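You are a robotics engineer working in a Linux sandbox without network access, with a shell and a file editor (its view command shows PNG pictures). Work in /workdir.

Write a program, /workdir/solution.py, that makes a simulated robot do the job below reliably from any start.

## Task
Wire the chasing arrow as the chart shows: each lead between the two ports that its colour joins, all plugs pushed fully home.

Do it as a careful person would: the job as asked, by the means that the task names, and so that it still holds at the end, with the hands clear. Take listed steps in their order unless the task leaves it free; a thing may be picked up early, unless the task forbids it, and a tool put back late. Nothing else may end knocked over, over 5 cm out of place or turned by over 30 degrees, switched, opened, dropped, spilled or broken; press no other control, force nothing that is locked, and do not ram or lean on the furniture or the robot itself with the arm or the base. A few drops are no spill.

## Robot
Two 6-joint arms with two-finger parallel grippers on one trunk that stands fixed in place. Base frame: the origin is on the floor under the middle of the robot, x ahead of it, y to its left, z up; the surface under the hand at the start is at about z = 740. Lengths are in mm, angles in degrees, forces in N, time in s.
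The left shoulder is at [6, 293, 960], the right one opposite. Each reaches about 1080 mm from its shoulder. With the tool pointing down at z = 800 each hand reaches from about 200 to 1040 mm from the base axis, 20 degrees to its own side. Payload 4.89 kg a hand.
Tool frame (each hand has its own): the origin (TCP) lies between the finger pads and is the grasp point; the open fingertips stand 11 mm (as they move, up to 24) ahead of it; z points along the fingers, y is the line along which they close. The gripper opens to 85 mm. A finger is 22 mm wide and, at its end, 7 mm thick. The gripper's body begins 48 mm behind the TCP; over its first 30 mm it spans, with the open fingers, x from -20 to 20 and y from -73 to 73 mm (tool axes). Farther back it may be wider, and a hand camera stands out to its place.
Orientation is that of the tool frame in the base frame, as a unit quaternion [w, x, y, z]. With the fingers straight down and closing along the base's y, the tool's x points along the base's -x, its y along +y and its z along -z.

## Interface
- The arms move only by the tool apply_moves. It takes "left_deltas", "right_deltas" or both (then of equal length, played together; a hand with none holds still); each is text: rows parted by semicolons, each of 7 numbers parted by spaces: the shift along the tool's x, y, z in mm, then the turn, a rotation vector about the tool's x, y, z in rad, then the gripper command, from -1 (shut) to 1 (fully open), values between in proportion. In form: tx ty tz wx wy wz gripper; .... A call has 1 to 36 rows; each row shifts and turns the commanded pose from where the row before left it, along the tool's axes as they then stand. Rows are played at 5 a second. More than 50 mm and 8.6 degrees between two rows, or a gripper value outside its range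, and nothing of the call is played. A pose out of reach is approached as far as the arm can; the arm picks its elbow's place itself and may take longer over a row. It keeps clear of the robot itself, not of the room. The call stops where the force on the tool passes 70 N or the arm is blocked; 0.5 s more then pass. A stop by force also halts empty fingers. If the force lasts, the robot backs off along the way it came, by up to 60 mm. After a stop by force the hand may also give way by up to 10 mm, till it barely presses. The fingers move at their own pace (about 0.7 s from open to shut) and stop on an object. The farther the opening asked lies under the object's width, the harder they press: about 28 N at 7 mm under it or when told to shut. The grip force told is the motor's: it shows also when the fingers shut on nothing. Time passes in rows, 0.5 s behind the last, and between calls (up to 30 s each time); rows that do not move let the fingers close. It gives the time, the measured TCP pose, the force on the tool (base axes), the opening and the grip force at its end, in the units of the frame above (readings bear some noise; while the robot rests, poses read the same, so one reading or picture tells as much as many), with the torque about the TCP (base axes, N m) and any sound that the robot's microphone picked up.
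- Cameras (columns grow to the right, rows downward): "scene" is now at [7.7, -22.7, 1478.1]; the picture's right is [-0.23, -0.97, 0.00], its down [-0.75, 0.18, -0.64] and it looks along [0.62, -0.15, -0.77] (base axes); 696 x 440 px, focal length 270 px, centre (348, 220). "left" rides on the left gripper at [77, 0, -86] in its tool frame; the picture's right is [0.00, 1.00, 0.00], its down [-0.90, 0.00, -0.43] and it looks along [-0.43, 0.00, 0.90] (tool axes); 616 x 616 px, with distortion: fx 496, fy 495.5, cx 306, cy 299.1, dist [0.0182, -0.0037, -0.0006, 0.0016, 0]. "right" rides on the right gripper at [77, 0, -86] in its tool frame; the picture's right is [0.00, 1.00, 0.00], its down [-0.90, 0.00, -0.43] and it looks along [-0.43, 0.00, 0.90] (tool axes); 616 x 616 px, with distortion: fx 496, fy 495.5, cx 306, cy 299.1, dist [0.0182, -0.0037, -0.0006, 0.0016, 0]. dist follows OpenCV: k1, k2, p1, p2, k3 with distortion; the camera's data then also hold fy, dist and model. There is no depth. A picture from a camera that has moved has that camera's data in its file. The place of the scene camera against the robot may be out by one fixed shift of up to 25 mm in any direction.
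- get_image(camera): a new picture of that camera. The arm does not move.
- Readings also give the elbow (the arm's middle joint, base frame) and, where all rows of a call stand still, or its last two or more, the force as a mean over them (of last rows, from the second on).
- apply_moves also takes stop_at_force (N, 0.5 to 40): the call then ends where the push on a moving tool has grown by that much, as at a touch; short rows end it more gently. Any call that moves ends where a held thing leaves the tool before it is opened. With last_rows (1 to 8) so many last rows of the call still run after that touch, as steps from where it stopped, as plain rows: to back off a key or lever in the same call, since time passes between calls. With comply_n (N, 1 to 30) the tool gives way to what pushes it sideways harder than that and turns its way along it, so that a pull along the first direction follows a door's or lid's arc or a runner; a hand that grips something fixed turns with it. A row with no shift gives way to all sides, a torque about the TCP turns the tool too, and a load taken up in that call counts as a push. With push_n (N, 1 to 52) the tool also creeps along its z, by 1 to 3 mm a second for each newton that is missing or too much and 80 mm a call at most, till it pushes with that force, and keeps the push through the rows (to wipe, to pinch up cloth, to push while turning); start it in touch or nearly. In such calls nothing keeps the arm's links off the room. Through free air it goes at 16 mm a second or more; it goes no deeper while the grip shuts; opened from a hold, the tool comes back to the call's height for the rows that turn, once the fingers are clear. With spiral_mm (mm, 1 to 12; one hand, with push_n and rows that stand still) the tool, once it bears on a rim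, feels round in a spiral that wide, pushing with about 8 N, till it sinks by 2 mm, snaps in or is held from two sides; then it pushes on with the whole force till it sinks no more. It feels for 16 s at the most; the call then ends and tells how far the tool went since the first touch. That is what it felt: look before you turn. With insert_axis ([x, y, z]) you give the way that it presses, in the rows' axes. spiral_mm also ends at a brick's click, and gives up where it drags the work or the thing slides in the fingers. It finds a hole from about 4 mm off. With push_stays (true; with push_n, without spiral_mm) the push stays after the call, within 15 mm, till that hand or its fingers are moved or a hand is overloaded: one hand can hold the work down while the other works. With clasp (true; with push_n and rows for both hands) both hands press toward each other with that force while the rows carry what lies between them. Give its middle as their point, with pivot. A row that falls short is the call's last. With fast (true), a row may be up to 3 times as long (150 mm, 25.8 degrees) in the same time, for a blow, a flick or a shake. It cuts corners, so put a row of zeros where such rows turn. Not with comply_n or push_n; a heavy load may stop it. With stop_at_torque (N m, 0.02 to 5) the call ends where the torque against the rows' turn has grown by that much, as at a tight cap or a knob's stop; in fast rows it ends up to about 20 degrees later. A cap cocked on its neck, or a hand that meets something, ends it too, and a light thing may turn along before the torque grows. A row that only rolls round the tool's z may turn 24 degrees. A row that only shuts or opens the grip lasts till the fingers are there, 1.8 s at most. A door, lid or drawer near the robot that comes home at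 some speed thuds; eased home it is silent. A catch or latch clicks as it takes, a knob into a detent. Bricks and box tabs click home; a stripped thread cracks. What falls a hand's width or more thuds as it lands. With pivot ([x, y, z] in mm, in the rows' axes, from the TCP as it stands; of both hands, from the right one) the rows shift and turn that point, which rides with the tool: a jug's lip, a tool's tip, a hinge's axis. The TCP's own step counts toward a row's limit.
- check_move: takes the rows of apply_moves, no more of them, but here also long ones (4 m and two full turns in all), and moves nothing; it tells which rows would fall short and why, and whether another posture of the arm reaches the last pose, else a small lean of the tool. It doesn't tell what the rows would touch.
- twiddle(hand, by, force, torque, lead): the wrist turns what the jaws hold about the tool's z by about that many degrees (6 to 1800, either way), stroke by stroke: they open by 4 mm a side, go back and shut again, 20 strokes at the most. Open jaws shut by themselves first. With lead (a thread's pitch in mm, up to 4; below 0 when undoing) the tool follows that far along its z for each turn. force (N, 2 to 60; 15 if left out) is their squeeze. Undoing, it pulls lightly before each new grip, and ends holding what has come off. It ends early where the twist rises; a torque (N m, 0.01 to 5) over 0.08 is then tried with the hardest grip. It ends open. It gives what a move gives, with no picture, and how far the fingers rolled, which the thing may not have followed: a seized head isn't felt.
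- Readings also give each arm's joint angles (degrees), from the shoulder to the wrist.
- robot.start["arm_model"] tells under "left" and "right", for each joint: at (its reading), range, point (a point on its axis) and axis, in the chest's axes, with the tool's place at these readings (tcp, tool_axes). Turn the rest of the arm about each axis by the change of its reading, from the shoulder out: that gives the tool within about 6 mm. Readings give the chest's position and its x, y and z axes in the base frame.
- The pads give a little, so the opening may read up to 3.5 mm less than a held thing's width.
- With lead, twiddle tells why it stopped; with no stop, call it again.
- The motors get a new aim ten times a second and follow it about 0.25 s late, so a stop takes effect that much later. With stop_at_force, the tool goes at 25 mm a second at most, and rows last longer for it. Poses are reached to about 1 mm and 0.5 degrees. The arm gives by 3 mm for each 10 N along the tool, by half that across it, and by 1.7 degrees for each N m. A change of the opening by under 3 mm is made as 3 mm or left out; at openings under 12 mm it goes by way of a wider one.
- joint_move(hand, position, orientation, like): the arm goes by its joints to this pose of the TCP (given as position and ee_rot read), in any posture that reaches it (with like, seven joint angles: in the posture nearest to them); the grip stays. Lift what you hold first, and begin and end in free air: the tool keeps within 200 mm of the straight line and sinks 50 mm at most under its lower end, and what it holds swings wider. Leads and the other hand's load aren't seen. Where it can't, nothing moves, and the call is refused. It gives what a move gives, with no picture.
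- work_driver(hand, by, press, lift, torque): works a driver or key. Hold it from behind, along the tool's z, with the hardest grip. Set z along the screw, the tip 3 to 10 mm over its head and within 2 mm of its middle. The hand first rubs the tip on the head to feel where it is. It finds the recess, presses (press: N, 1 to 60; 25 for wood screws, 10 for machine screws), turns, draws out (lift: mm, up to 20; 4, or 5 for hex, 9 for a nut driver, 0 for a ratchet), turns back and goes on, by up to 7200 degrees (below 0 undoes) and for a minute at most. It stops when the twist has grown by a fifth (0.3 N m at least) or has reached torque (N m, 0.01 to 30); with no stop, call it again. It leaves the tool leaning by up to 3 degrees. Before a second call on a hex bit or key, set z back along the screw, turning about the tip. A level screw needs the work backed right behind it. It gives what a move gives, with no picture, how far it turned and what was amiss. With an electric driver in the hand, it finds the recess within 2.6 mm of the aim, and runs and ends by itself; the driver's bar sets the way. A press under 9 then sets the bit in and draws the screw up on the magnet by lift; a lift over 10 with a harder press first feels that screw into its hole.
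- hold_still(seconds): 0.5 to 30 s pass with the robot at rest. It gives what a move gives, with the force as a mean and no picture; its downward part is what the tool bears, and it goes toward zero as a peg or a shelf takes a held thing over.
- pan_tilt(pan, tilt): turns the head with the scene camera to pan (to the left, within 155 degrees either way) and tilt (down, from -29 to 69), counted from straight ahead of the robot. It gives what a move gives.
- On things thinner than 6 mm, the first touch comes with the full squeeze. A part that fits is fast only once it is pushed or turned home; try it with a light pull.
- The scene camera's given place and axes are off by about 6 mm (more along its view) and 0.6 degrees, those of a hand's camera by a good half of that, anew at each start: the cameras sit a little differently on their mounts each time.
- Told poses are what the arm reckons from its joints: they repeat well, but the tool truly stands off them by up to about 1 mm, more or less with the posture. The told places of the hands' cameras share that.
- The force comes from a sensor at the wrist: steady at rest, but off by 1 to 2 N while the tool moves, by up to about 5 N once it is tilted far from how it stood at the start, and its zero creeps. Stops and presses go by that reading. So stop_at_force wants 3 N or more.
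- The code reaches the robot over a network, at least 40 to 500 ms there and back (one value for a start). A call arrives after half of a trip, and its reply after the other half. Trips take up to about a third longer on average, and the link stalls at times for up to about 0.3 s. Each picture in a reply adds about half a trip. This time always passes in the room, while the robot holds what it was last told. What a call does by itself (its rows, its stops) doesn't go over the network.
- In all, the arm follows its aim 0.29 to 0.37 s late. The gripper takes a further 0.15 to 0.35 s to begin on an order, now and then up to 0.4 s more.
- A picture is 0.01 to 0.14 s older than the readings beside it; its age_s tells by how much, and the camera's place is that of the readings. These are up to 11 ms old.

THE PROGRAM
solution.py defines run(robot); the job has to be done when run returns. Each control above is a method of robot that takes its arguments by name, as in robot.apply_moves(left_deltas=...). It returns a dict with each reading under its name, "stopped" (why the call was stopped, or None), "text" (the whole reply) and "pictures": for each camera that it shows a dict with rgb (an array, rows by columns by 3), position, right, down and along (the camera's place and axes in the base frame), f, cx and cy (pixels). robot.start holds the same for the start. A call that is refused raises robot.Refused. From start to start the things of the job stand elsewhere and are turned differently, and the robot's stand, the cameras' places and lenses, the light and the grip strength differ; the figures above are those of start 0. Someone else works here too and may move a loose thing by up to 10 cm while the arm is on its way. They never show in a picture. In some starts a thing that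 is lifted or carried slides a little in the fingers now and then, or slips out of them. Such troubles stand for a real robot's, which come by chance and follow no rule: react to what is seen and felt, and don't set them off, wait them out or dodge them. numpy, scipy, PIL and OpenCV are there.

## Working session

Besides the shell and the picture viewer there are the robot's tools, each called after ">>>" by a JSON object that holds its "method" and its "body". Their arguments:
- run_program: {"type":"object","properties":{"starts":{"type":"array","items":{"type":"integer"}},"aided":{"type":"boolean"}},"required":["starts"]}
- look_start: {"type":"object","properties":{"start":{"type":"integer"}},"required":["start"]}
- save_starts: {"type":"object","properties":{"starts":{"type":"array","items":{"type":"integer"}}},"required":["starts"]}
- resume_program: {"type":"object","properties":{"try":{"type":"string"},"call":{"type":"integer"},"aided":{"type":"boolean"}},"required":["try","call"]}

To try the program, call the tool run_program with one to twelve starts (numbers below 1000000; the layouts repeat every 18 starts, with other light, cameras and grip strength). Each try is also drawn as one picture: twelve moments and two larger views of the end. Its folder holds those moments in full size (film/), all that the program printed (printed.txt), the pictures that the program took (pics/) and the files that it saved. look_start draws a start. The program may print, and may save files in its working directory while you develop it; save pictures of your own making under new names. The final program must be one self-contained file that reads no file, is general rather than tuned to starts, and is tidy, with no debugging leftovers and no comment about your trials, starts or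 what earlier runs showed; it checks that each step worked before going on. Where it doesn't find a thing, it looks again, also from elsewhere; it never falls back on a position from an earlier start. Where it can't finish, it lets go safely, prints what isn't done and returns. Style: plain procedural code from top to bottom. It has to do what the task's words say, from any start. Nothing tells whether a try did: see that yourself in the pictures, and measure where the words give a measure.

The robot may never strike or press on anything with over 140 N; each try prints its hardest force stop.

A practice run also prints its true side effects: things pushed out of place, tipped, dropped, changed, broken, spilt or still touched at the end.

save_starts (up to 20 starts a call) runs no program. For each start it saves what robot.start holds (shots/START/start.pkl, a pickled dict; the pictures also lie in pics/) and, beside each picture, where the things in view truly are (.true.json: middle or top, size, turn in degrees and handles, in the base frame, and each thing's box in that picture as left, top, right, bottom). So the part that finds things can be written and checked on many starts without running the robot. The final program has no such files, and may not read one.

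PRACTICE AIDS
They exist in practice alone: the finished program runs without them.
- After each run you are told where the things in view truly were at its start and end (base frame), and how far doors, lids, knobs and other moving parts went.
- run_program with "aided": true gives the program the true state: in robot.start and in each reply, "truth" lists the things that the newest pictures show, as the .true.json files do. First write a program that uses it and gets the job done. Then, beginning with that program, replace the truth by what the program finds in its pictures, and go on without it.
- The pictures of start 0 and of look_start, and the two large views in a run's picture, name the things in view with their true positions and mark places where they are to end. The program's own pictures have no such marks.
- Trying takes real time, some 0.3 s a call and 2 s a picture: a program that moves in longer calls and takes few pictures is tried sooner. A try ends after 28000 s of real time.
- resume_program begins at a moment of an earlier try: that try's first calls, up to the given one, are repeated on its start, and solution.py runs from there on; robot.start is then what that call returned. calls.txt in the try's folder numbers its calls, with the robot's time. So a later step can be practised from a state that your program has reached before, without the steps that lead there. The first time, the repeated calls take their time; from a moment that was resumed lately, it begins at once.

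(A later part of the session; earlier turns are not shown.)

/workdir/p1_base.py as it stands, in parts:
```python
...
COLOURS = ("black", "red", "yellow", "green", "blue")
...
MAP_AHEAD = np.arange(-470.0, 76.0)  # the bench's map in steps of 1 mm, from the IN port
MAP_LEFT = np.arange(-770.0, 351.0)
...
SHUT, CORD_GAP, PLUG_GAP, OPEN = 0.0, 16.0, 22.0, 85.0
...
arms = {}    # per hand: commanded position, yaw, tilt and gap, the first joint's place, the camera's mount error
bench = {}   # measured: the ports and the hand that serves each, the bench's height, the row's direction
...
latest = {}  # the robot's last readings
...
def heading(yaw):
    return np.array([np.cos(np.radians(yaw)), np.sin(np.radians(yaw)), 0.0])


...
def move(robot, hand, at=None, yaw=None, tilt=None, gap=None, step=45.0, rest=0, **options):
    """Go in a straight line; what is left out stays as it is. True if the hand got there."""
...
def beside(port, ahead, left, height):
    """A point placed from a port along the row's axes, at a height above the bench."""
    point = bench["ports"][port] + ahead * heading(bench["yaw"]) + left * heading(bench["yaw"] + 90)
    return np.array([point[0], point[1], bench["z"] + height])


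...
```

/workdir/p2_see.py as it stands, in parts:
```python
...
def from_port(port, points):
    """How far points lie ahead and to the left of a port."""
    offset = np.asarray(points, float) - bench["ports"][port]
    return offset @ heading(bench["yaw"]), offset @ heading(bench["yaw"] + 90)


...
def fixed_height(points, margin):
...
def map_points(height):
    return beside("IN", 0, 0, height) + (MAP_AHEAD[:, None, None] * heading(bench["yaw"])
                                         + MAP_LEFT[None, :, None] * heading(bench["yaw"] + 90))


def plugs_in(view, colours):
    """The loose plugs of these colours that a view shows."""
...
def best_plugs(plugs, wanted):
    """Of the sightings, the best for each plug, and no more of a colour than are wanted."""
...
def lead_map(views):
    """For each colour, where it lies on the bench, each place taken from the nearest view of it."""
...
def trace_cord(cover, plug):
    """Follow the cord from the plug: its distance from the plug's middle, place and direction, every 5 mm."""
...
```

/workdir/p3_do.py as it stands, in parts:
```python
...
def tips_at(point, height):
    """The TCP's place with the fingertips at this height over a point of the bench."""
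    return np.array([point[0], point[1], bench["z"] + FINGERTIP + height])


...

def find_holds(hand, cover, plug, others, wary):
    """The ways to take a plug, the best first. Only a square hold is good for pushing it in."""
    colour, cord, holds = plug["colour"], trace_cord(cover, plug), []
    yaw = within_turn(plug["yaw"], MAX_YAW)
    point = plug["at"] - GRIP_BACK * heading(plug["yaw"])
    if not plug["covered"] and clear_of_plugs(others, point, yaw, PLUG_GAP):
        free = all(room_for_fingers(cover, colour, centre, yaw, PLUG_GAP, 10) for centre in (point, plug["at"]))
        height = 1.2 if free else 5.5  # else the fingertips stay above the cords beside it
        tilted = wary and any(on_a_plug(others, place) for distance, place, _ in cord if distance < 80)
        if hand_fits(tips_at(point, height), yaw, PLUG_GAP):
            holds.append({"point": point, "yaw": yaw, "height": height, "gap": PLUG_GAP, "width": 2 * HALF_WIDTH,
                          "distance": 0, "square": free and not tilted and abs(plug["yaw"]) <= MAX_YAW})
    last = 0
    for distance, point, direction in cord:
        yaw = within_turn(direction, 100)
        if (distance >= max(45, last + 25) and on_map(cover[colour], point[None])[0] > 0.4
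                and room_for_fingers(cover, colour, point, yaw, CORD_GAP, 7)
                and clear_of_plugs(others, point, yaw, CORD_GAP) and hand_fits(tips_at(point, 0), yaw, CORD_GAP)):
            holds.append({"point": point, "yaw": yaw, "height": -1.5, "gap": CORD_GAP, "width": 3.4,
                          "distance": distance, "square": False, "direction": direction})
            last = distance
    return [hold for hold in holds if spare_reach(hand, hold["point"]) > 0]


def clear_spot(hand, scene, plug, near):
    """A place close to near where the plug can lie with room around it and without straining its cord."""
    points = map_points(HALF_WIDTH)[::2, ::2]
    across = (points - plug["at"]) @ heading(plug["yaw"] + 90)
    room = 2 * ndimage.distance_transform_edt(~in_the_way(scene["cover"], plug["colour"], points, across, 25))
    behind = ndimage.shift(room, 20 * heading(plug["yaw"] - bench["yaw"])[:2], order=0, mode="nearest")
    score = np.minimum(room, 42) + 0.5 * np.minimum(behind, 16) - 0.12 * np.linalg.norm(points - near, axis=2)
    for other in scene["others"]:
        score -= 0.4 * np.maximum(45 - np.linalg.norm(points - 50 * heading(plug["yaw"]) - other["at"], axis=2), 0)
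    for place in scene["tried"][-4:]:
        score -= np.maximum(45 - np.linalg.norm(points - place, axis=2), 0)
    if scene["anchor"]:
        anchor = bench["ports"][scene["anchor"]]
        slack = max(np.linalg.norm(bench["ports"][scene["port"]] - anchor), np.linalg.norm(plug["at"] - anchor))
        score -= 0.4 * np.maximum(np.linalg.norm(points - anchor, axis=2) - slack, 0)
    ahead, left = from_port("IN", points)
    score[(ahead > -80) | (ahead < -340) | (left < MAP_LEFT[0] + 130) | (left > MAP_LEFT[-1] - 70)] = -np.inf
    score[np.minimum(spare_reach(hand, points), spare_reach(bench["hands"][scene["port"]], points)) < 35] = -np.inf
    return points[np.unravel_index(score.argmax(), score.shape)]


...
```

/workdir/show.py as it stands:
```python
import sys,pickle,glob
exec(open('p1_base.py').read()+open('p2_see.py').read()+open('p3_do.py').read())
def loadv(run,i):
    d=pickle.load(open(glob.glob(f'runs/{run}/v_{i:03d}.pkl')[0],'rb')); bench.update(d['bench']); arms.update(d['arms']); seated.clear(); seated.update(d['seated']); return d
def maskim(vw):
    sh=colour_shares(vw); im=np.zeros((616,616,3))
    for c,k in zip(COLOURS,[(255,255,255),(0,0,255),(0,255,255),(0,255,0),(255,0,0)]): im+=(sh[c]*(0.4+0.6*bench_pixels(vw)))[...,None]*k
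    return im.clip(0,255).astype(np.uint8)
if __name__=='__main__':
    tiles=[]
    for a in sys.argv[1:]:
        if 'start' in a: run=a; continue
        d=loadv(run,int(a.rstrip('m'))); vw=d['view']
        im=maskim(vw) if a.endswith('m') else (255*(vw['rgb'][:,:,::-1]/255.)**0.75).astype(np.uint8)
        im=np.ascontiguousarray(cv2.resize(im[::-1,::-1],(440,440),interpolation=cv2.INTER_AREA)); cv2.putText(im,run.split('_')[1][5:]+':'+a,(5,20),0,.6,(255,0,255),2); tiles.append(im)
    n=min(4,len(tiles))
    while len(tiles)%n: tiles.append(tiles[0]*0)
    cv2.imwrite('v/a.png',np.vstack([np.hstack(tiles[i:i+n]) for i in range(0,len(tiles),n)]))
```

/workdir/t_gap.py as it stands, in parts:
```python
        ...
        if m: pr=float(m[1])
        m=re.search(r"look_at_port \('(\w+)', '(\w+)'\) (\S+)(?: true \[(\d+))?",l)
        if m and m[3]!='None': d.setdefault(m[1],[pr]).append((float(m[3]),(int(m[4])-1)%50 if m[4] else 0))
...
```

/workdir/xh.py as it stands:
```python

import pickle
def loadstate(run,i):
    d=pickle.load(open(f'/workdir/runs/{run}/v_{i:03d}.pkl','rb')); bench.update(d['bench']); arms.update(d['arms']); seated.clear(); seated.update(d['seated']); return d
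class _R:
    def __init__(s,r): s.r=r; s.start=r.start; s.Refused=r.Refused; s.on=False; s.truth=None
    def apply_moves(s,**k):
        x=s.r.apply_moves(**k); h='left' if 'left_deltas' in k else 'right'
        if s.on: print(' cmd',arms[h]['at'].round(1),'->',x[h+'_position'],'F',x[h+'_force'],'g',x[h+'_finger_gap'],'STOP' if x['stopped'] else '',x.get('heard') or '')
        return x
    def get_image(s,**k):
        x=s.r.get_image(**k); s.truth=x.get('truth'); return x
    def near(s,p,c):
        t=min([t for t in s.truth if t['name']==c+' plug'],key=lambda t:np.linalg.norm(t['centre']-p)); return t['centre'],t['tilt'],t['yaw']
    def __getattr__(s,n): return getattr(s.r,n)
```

>>> {"method": "resume_program", "body": {"try": "019_start25", "call": 72, "aided": true}}

```text
start 25: the program ran to its end; ended at 185 s after 35 calls; force stops 0; side effects: none; picture: runs/021_start25/film.png
truly, at the start (base frame, mm): yellow lead middle [543.0, -53.0, 742.0]; yellow plug middle [485.0, 197.0, 746.0], turned 15.0 degrees; yellow plug middle [611.0, -299.0, 746.0], turned -163.0 degrees; blue lead middle [565.0, -196.0, 743.0]; blue plug middle [551.0, 53.0, 746.0], turned 16.0 degrees; blue plug middle [625.0, -435.0, 746.0], turned -153.0 degrees; red lead middle [634.0, -107.0, 742.0]; red plug middle [602.0, 147.0, 746.0], turned 8.0 degrees; red plug middle [667.0, -361.0, 746.0], turned -173.0 degrees; green lead middle [685.0, -111.0, 742.0]; green plug middle [652.0, 143.0, 746.0], turned 7.0 degrees; green plug middle [717.0, -365.0, 746.0], turned -173.0 degrees; black lead middle [614.0, 204.0, 742.0]; black plug middle [689.0, 258.0, 746.0], turned -71.0 degrees; black plug middle [718.0, 173.0, 746.0], turned -71.0 degrees
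truly, at the end (base frame, mm): yellow lead middle [543.0, -53.0, 742.0]; yellow plug middle [485.0, 197.0, 746.0], turned 15.0 degrees; yellow plug middle [611.0, -299.0, 746.0], turned -163.0 degrees; blue lead middle [565.0, -196.0, 743.0]; blue plug middle [551.0, 53.0, 746.0], turned 16.0 degrees; blue plug middle [625.0, -435.0, 746.0], turned -153.0 degrees; red lead middle [642.0, -99.0, 749.0]; red plug middle [601.0, 141.0, 746.0], turned -5.0 degrees; red plug middle [801.0, -265.0, 768.0], turned -90.0 degrees; green lead middle [646.0, -75.0, 746.0]; green plug middle [645.0, 159.0, 746.0], turned -14.0 degrees; green plug middle [800.0, -205.0, 768.0], turned -90.0 degrees; black lead middle [614.0, 209.0, 742.0]; black plug middle [689.0, 258.0, 746.0], turned -71.0 degrees; black plug middle [718.0, 174.0, 746.0], turned -78.0 degrees; wiring chart middle [997.0, 94.0, 873.0], turned -91.0 degrees
[ 797.28305128 -265.46434201  787.55910068]
 cmd [ 792.3 -265.5  787.6] -> [790.9, -265.1, 787.8] F [-5.0, 1.1, -0.8] g 11.9  
([794.0, -265.0, 768.0], 90, -90.0)
 cmd [ 797.3 -265.5  787.6] -> [793.6, -265.2, 787.6] F [-11.8, 1.1, -0.4] g 11.9  
([796.0, -265.0, 768.0], 90, -90.0)
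 cmd [ 799.3 -265.5  787.6] -> [794.5, -265.0, 787.9] F [-15.4, -0.9, 0.4] g 11.9  
([797.0, -265.0, 768.0], 90, -90.0)
 cmd [ 800.8 -265.5  787.6] -> [797.1, -264.7, 787.3] F [-12.7, 0.2, -1.7] g 11.9  snap
([800.0, -265.0, 768.0], 91, -90.0)
 cmd [ 802.3 -265.5  787.6] -> [797.6, -264.7, 787.0] F [-17.2, 1.1, -2.0] g 11.9  
([801.0, -265.0, 767.0], 92, -90.0)
 cmd [ 803.8 -265.5  787.6] -> [797.7, -264.6, 787.1] F [-23.9, -1.0, -1.4] g 11.9  
([801.0, -265.0, 768.0], 92, -90.0)
 cmd [ 805.3 -265.4  787.6] -> [797.7, -264.6, 787.2] F [-30.5, -0.6, -0.5] g 11.9  
([801.0, -265.0, 768.0], 91, -90.0)
 cmd [ 798.2 -264.6  787.2] -> [797.7, -264.7, 787.2] F [-5.3, 0.4, -2.2] g 11.9  
([801.0, -265.0, 768.0], 91, -90.0)
 cmd [ 798.2 -264.6  787.2] -> [797.6, -264.7, 787.2] F [0.2, 0.7, 0.2] g 22.0  
([801.0, -265.0, 768.0], 91, -90.0)
gap -0.04286432039339516 ([801.0, -265.0, 768.0], 91, -90.0)
 cmd [ 797.3 -265.9  850. ] -> [797.3, -265.8, 850.0] F [0.0, 0.3, 0.3] g 22.0  
 cmd [ 797.3 -265.5  844.2] -> [797.4, -264.7, 845.0] F [0.2, 0.5, 0.4] g 22.0  
 cmd [ 797.3 -265.5  787.2] -> [797.8, -265.1, 830.2] F [0.0, 0.6, 0.1] g 22.0 STOP 
 cmd [ 797.8 -265.1  830.7] -> [797.7, -265.2, 830.0] F [-0.2, 0.5, 0.2] g 22.0  
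 cmd [ 797.8 -265.1  830.7] -> [797.7, -265.2, 830.0] F [0.1, 0.7, 0.6] g 22.0  
 cmd [ 797.8 -265.1  849.2] -> [797.9, -265.3, 848.6] F [0.5, 0.3, 0.0] g 22.0  
False
 cmd [ 797.8 -265.1  849.2] -> [797.9, -265.3, 848.5] F [0.1, 0.5, 0.0] g 22.0  
 cmd [ 797.8 -265.1  849.2] -> [797.9, -265.3, 848.6] F [0.1, 0.0, -0.1] g 22.0  
gap 0.052021375676487125 ([801.0, -265.0, 768.0], 91, -90.0)
```

```bash
cd /workdir && cat > x3.py <<'EOF'
def run(robot):
    robot=_R(robot); latest.update(robot.start)
    loadstate('019_start25',9); hand='right'; port='B'; col='red'; arm=arms[hand]; forward=heading(bench['yaw'])
    for u,F in ((-18,4),(-18,4),(-18,7),(-22,4),(-26,4)):
        p=beside(port,u,0,0)
        move(robot,hand,tips_at(p,80),bench['yaw'],0,PLUG_GAP)
        r=move(robot,hand,tips_at(p,23),step=5,stop_at_force=F)
        print(u,F,r,latest['right_position'],latest['right_force'],latest['right_wrist_torque'],latest['stopped'],latest.get('heard'))
    move(robot,hand,tips_at(beside(port,-18,0,0),80))
    robot.on=True
    for h in (72,68,64,60,55,50,40):
        move(robot,hand,tips_at(arm['at'],h),rest=2)
        if abs(latest['right_force'][2])>6: break
    robot.get_image(camera='scene'); robot.get_image(camera='right')
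EOF
cat p1_base.py p2_see.py p3_do.py xh.py x3.py > solution.py
```

```text
(no output)
```

>>> {"method": "resume_program", "body": {"try": "019_start25", "call": 81}}

```text
start 25: the program ran to its end; ended at 158 s after 18 calls; force stops 0; side effects: none; picture: runs/022_start25/film.png
truly, at the start (base frame, mm): yellow lead middle [543.0, -53.0, 742.0]; yellow plug middle [485.0, 197.0, 746.0], turned 15.0 degrees; yellow plug middle [611.0, -299.0, 746.0], turned -163.0 degrees; blue lead middle [565.0, -196.0, 743.0]; blue plug middle [551.0, 53.0, 746.0], turned 16.0 degrees; blue plug middle [625.0, -435.0, 746.0], turned -153.0 degrees; red lead middle [634.0, -107.0, 742.0]; red plug middle [602.0, 147.0, 746.0], turned 8.0 degrees; red plug middle [667.0, -361.0, 746.0], turned -173.0 degrees; green lead middle [685.0, -111.0, 742.0]; green plug middle [652.0, 143.0, 746.0], turned 7.0 degrees; green plug middle [717.0, -365.0, 746.0], turned -173.0 degrees; black lead middle [614.0, 204.0, 742.0]; black plug middle [689.0, 258.0, 746.0], turned -71.0 degrees; black plug middle [718.0, 173.0, 746.0], turned -71.0 degrees
truly, at the end (base frame, mm): yellow lead middle [543.0, -53.0, 742.0]; yellow plug middle [485.0, 197.0, 746.0], turned 15.0 degrees; yellow plug middle [611.0, -299.0, 746.0], turned -163.0 degrees; blue lead middle [565.0, -196.0, 743.0]; blue plug middle [551.0, 53.0, 746.0], turned 16.0 degrees; blue plug middle [625.0, -435.0, 746.0], turned -153.0 degrees; red lead middle [642.0, -99.0, 749.0]; red plug middle [601.0, 141.0, 746.0], turned -5.0 degrees; red plug middle [800.0, -265.0, 768.0], turned -90.0 degrees; green lead middle [646.0, -75.0, 746.0]; green plug middle [645.0, 159.0, 746.0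], turned -14.0 degrees; green plug middle [800.0, -205.0, 768.0], turned -90.0 degrees; black lead middle [614.0, 209.0, 742.0]; black plug middle [689.0, 258.0, 746.0], turned -71.0 degrees; black plug middle [718.0, 174.0, 746.0], turned -78.0 degrees; wiring chart middle [997.0, 94.0, 873.0], turned -91.0 degrees
-18 4 False [796.2, -265.1, 825.8] [-3.3, 0.0, 0.2] [-0.01, -0.29, 0.04] stopped in row 6 (right hand): the force on the tool changed by as much as was asked; the commanded pose now lies on the row's line, as far along as the tool got None
-18 4 False [798.0, -265.6, 829.1] [-1.4, -0.1, 1.2] [0.0, -0.15, -0.01] stopped in row 6 (right hand): the force on the tool changed by as much as was asked; the commanded pose now lies on the row's line, as far along as the tool got None
-18 7 False [796.2, -265.2, 826.8] [-3.1, 1.0, -0.4] [-0.12, -0.26, 0.06] stopped in row 6 (right hand): the force on the tool changed by as much as was asked; the commanded pose now lies on the row's line, as far along as the tool got None
-22 4 True [793.6, -265.7, 787.7] [0.3, 0.1, 1.0] [-0.01, 0.03, 0.0] None None
-26 4 True [789.5, -265.7, 787.4] [-0.2, 0.5, 0.9] [-0.06, -0.02, 0.0] None None
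 cmd [ 797.  -265.5  836.2] -> [797.7, -265.9, 836.0] F [-0.3, 0.0, 0.9] g 22.0  
 cmd [ 797.  -265.5  832.2] -> [797.6, -266.1, 832.2] F [-0.3, 0.2, 0.5] g 22.0  
 cmd [ 797.  -265.5  828.2] -> [797.5, -266.0, 828.5] F [-0.4, -0.1, 1.6] g 22.0  
 cmd [ 797.  -265.5  824.2] -> [797.2, -266.4, 826.5] F [-1.0, -1.5, 5.7] g 22.0  
 cmd [ 797.  -265.5  819.2] -> [798.5, -266.0, 825.3] F [-3.0, -2.7, 10.7] g 22.0
```

```bash
cd /workdir && ls runs/022_start25/pics runs/022_start25/film; python3 - <<'EOF'
import cv2,glob,numpy as np
fs=sorted(glob.glob('/workdir/runs/022_start25/pics/*.png'))
a=cv2.imread([f for f in fs if 'scene' in f][-1]); b=cv2.imread([f for f in fs if 'right' in f][-1])
cv2.imwrite('/workdir/v/a.png',np.hstack([cv2.resize(a[60:300,250:550],None,fx=616/240,fy=616/240,interpolation=cv2.INTER_CUBIC),b[::-1,::-1]]))
EOF
```

```text
runs/022_start25/film:
00_118s.png
01_125s.png
02_125s.png
03_132s.png
04_139s.png
05_139s.png
06_150s.png
07_150s.png
08_158s.png
09_158s.png
10_158s.png
11_158s.png

runs/022_start25/pics:
103_right.json
103_right.png
123_scene.json
123_scene.png
124_right.json
124_right.png
```

View /workdir/runs/022_start25/film.png

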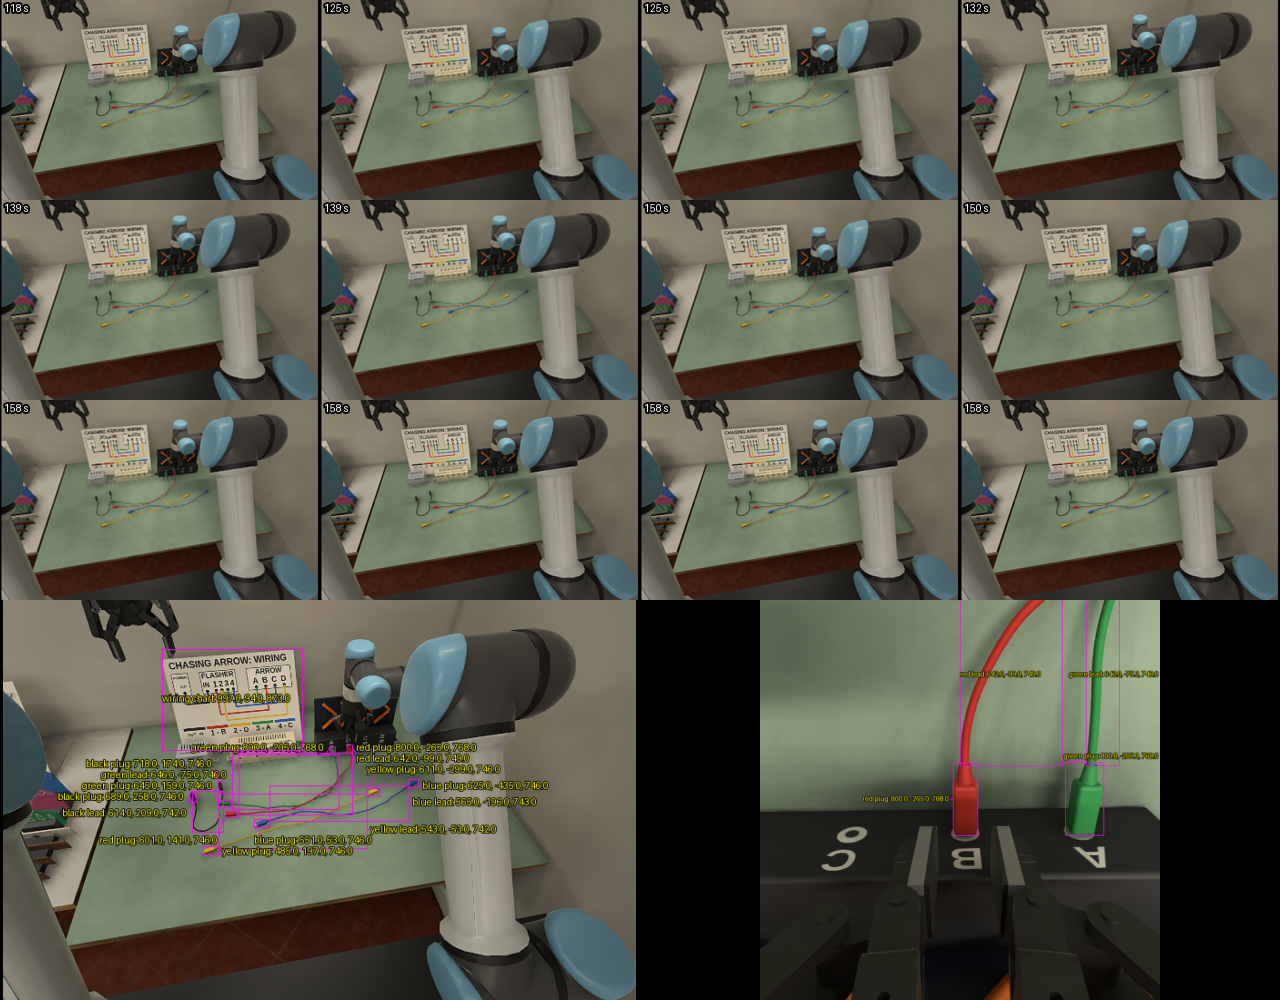

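```bash
cd /workdir && grep -E "find_holds|clear_spot|look_at_port" runs/019_start15/log.txt | head -52 | sed -E 's/ true .*//; s/(-> \[[^,]*,[^,]*,[^,]*),.*/\1../; s/find_holds //; s/look_at_port/LP/; s/clear_spot/ ->/' | cut -d' ' -f3- | tr '\n' ';' | fold -w 250; python3 show.py 019_start15 0 1 39 40 42 48 89 90
```

```text
v2 r red u,v [-40.74, -543.25] yaw -80 m 0.97 cov 0 -> [70, 95, 120..;v2  -> [-124.0, -640.0];v11 l green u,v [-47.88, -46.77] yaw 80 m 0.97 cov 0 -> [45];v11  -> [-92.0, -38.0];v20 l blue u,v [-53.32, -141.04] yaw 76 m 0.97 cov 0 -> ['SQ', 45, 70..;
v22 LP ('4', 'blue') -0.02;v31 r red u,v [-68.7, -615.14] yaw -38 m 0.96 cov 0 -> [175, 200];v31  -> [-142.0, -620.0];v34 l green u,v [-93.67, -35.31] yaw 82 m 0.97 cov 0 -> ['SQ', 45, 70..;v36 LP ('3', 'green') 0.37;v39 l red u,v [-116.03, -189.37] 
yaw 74 m 0.93 cov 0 -> [0, 140, 165..;v39  -> [-170.0, -190.0];v42 r blue u,v [-128.03, -565.92] yaw -82 m 0.96 cov 0 -> [];v45 r blue u,v [-127.92, -566.08] yaw -82 m 0.96 cov 0 -> [];v48 r green u,v [-141.76, -543.36] yaw -91 m 0.97 cov 0 -> [];v51
 r green u,v [-141.89, -543.54] yaw -91 m 0.96 cov 0 -> [];v54 l red u,v [-166.95, -187.56] yaw 89 m 0.97 cov 0 -> ['SQ', 155, 180..;v56 LP ('1', 'red') -0.31;v59 r yellow u,v [-177.61, -471.88] yaw -87 m 0.97 cov 0 -> [110, 135, 160..;v59  -> [-230.
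0, -466.0];v62 r blue u,v [-128.19, -548.78] yaw -73 m 0.96 cov 0 -> [260];v62  -> [-92.0, -522.0];v65 r blue u,v [-146.49, -450.31] yaw -78 m 0.91 cov 0 -> [0, 135, 160..;v65  -> [-110.0, -424.0];v68 r blue u,v [-108.81, -428.97] yaw -60 m 0.97 cov 
0 -> ['SQ', 45, 160..;v70 LP ('C', 'blue') 0.4;v73 r green u,v [-145.73, -529.64] yaw -82 m 0.97 cov 0 -> ['SQ', 45, 70..;v73  -> [-118.0, -494.0];v76 r green u,v [-116.99, -497.14] yaw -83 m 0.97 cov 0 -> ['SQ', 45, 70];v78 LP ('A', 'green') 0.66;v8
1 r yellow u,v [-206.79, -437.09] yaw -40 m 0.96 cov 0 -> [45, 70, 95..;v81  -> [-158.0, -422.0];v84 r yellow u,v [-157.29, -421.93] yaw -40 m 0.96 cov 0 -> ['SQ', 60, 85..;v86 LP ('D', 'yellow') 0.86;v89 r red u,v [-196.68, -472.1] yaw -98 m 0.96 co
v 0 -> ['SQ', 45, 70..;v90  -> [-80.0, -270.0];v91 LP ('B', 'red') None;v94 r red u,v [-55.63, -264.12] yaw 56 m 0.90 cov 0 -> ['SQ', 110, 135..;v95  -> [-98.0, -238.0];v96 LP ('B', 'red') None;v99 r red u,v [-79.91, -229.98] yaw 44 m 0.96 cov 0 -> [
'SQ', 45, 70..;v101 LP ('B', 'red') -0.03;v104 l yellow u,v [-275.81, -89.0] yaw 106 m 0.97 cov 0 -> ['SQ', 45, 70..;v106 LP ('2', 'yellow') -0.1;v109 l black u,v [-64.99, 7.68] yaw 4 m 0.93 cov 0 -> ['SQ', 45, 70..;v111 LP ('IN', 'black') -0.47;v114
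 l black u,v [-71.03, 96.7] yaw 11 m 0.94 cov 0 -> ['SQ', 45, 70..;v116 LP ('OUT', 'black') -0.24;v117 LP ('OUT', 'black') -0.39;v118 LP ('IN', 'black') -0.32;v119 LP ('1', 'red') -0.22;v120 LP ('2', 'yellow') -0.26;
```

View /workdir/v/a.png

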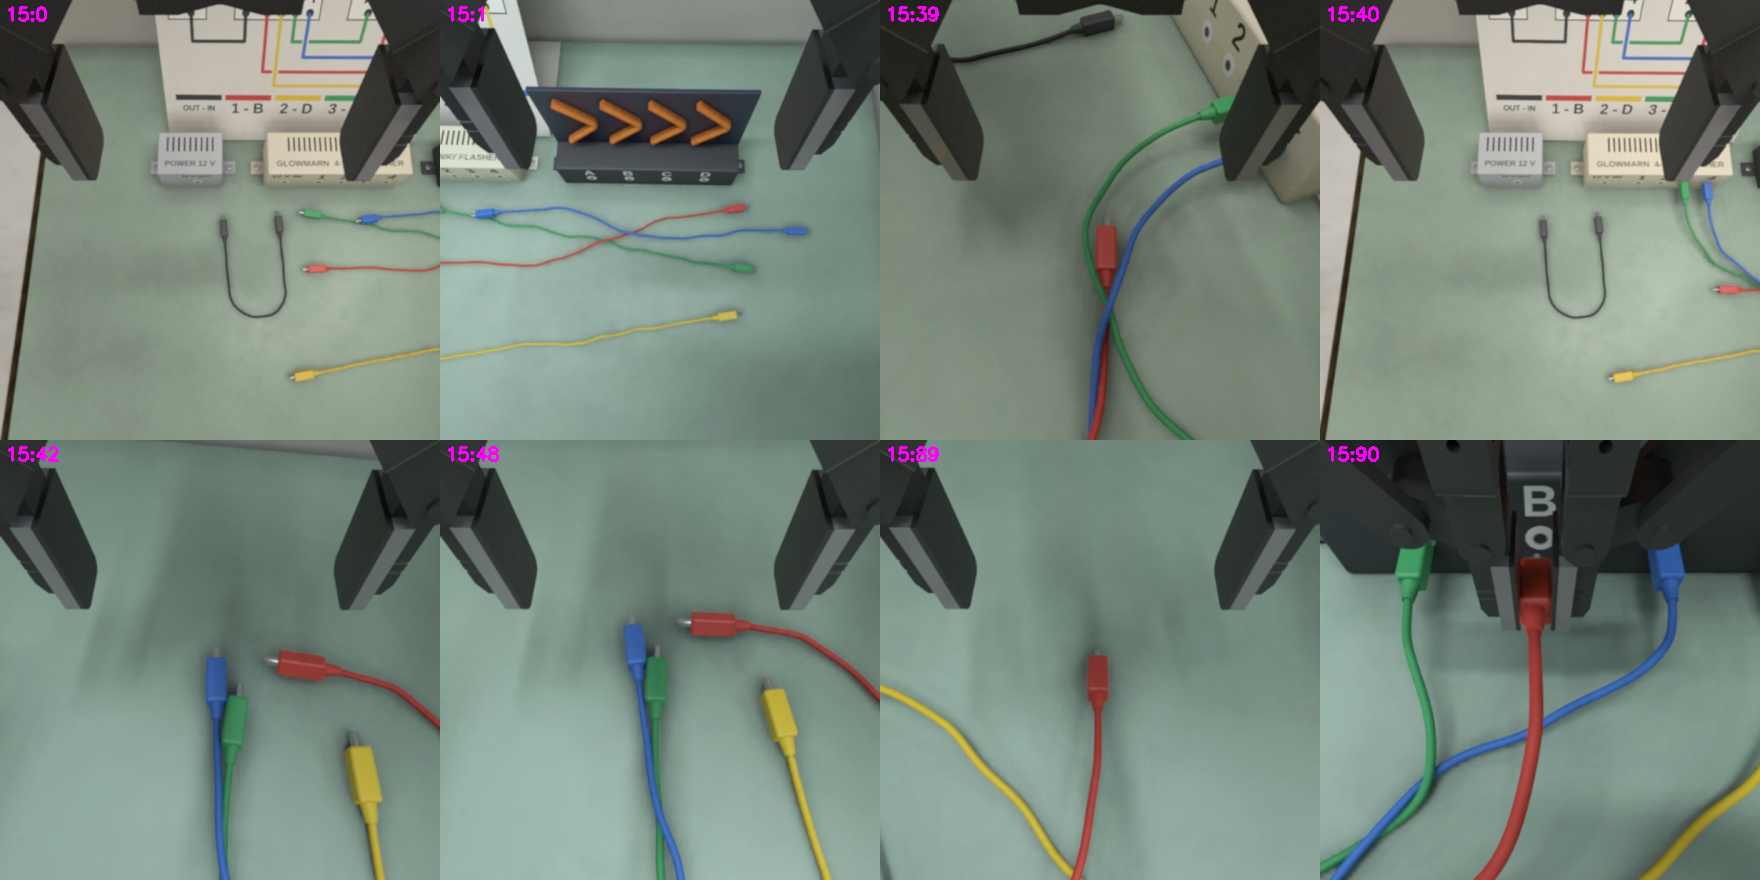

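```bash
cd /workdir && cat > t_map.py <<'EOF'
from show import *
def mapim(cover):
    im=np.zeros(cover['red'].shape+(3,))
    for c,k in zip(COLOURS,[(255,255,255),(0,0,255),(0,255,255),(0,255,0),(255,80,0)]): im+=cover[c][...,None]*k
    im+=(fixed_height(map_points(3),0)>0)[...,None]*60
    return im.clip(0,255).astype(np.uint8)
def px(p):
    a,l=from_port('IN',p); return int(l-MAP_LEFT[0]),int(a-MAP_AHEAD[0])
def fin(im): return np.ascontiguousarray(im[130:,0:900][::-1,::-1])
if __name__=='__main__':
    run=sys.argv[1]; tiles=[]
    for a in sys.argv[2:]:
        i,col=a.split(':'); i=int(i)
        vs=[loadv(run,k)['view'] for k in (i-2,i-1,i)]; hand=loadv(run,i)['hand']
        cover=lead_map(vs); plug=min(plugs_in(vs[-1],[col]),key=lambda p:np.linalg.norm((p['at']-vs[-1]['tool'][0])[:2]))
        others=[p for p in best_plugs([p for v in vs[:2] for p in plugs_in(v,COLOURS)],dict.fromkeys(COLOURS,2)) if np.linalg.norm(p['at']-plug['at'])>8]
        im=mapim(cover); cord=trace_cord(cover,plug)
        for d,p,y in cord: cv2.circle(im,px(p),1,(255,0,255),-1)
        hs=find_holds(hand,cover,plug,others,True)
        for h in hs: cv2.circle(im,px(h['point']),8,(255,255,255),1)
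        print(a,len(cord),[h['distance'] for h in hs]); tiles.append(fin(im))
    if len(tiles)%2: tiles.append(tiles[0]*0)
    cv2.imwrite('v/a.png',np.vstack([np.hstack(tiles[i:i+2]) for i in range(0,len(tiles),2)]))
EOF
python3 t_map.py 019_start15 42:blue 48:green 31:red 11:green 2>&1 | tail
```

```text
42:blue 74 []
48:green 70 []
31:red 65 [0, 185, 210]
11:green 13 [45]
```

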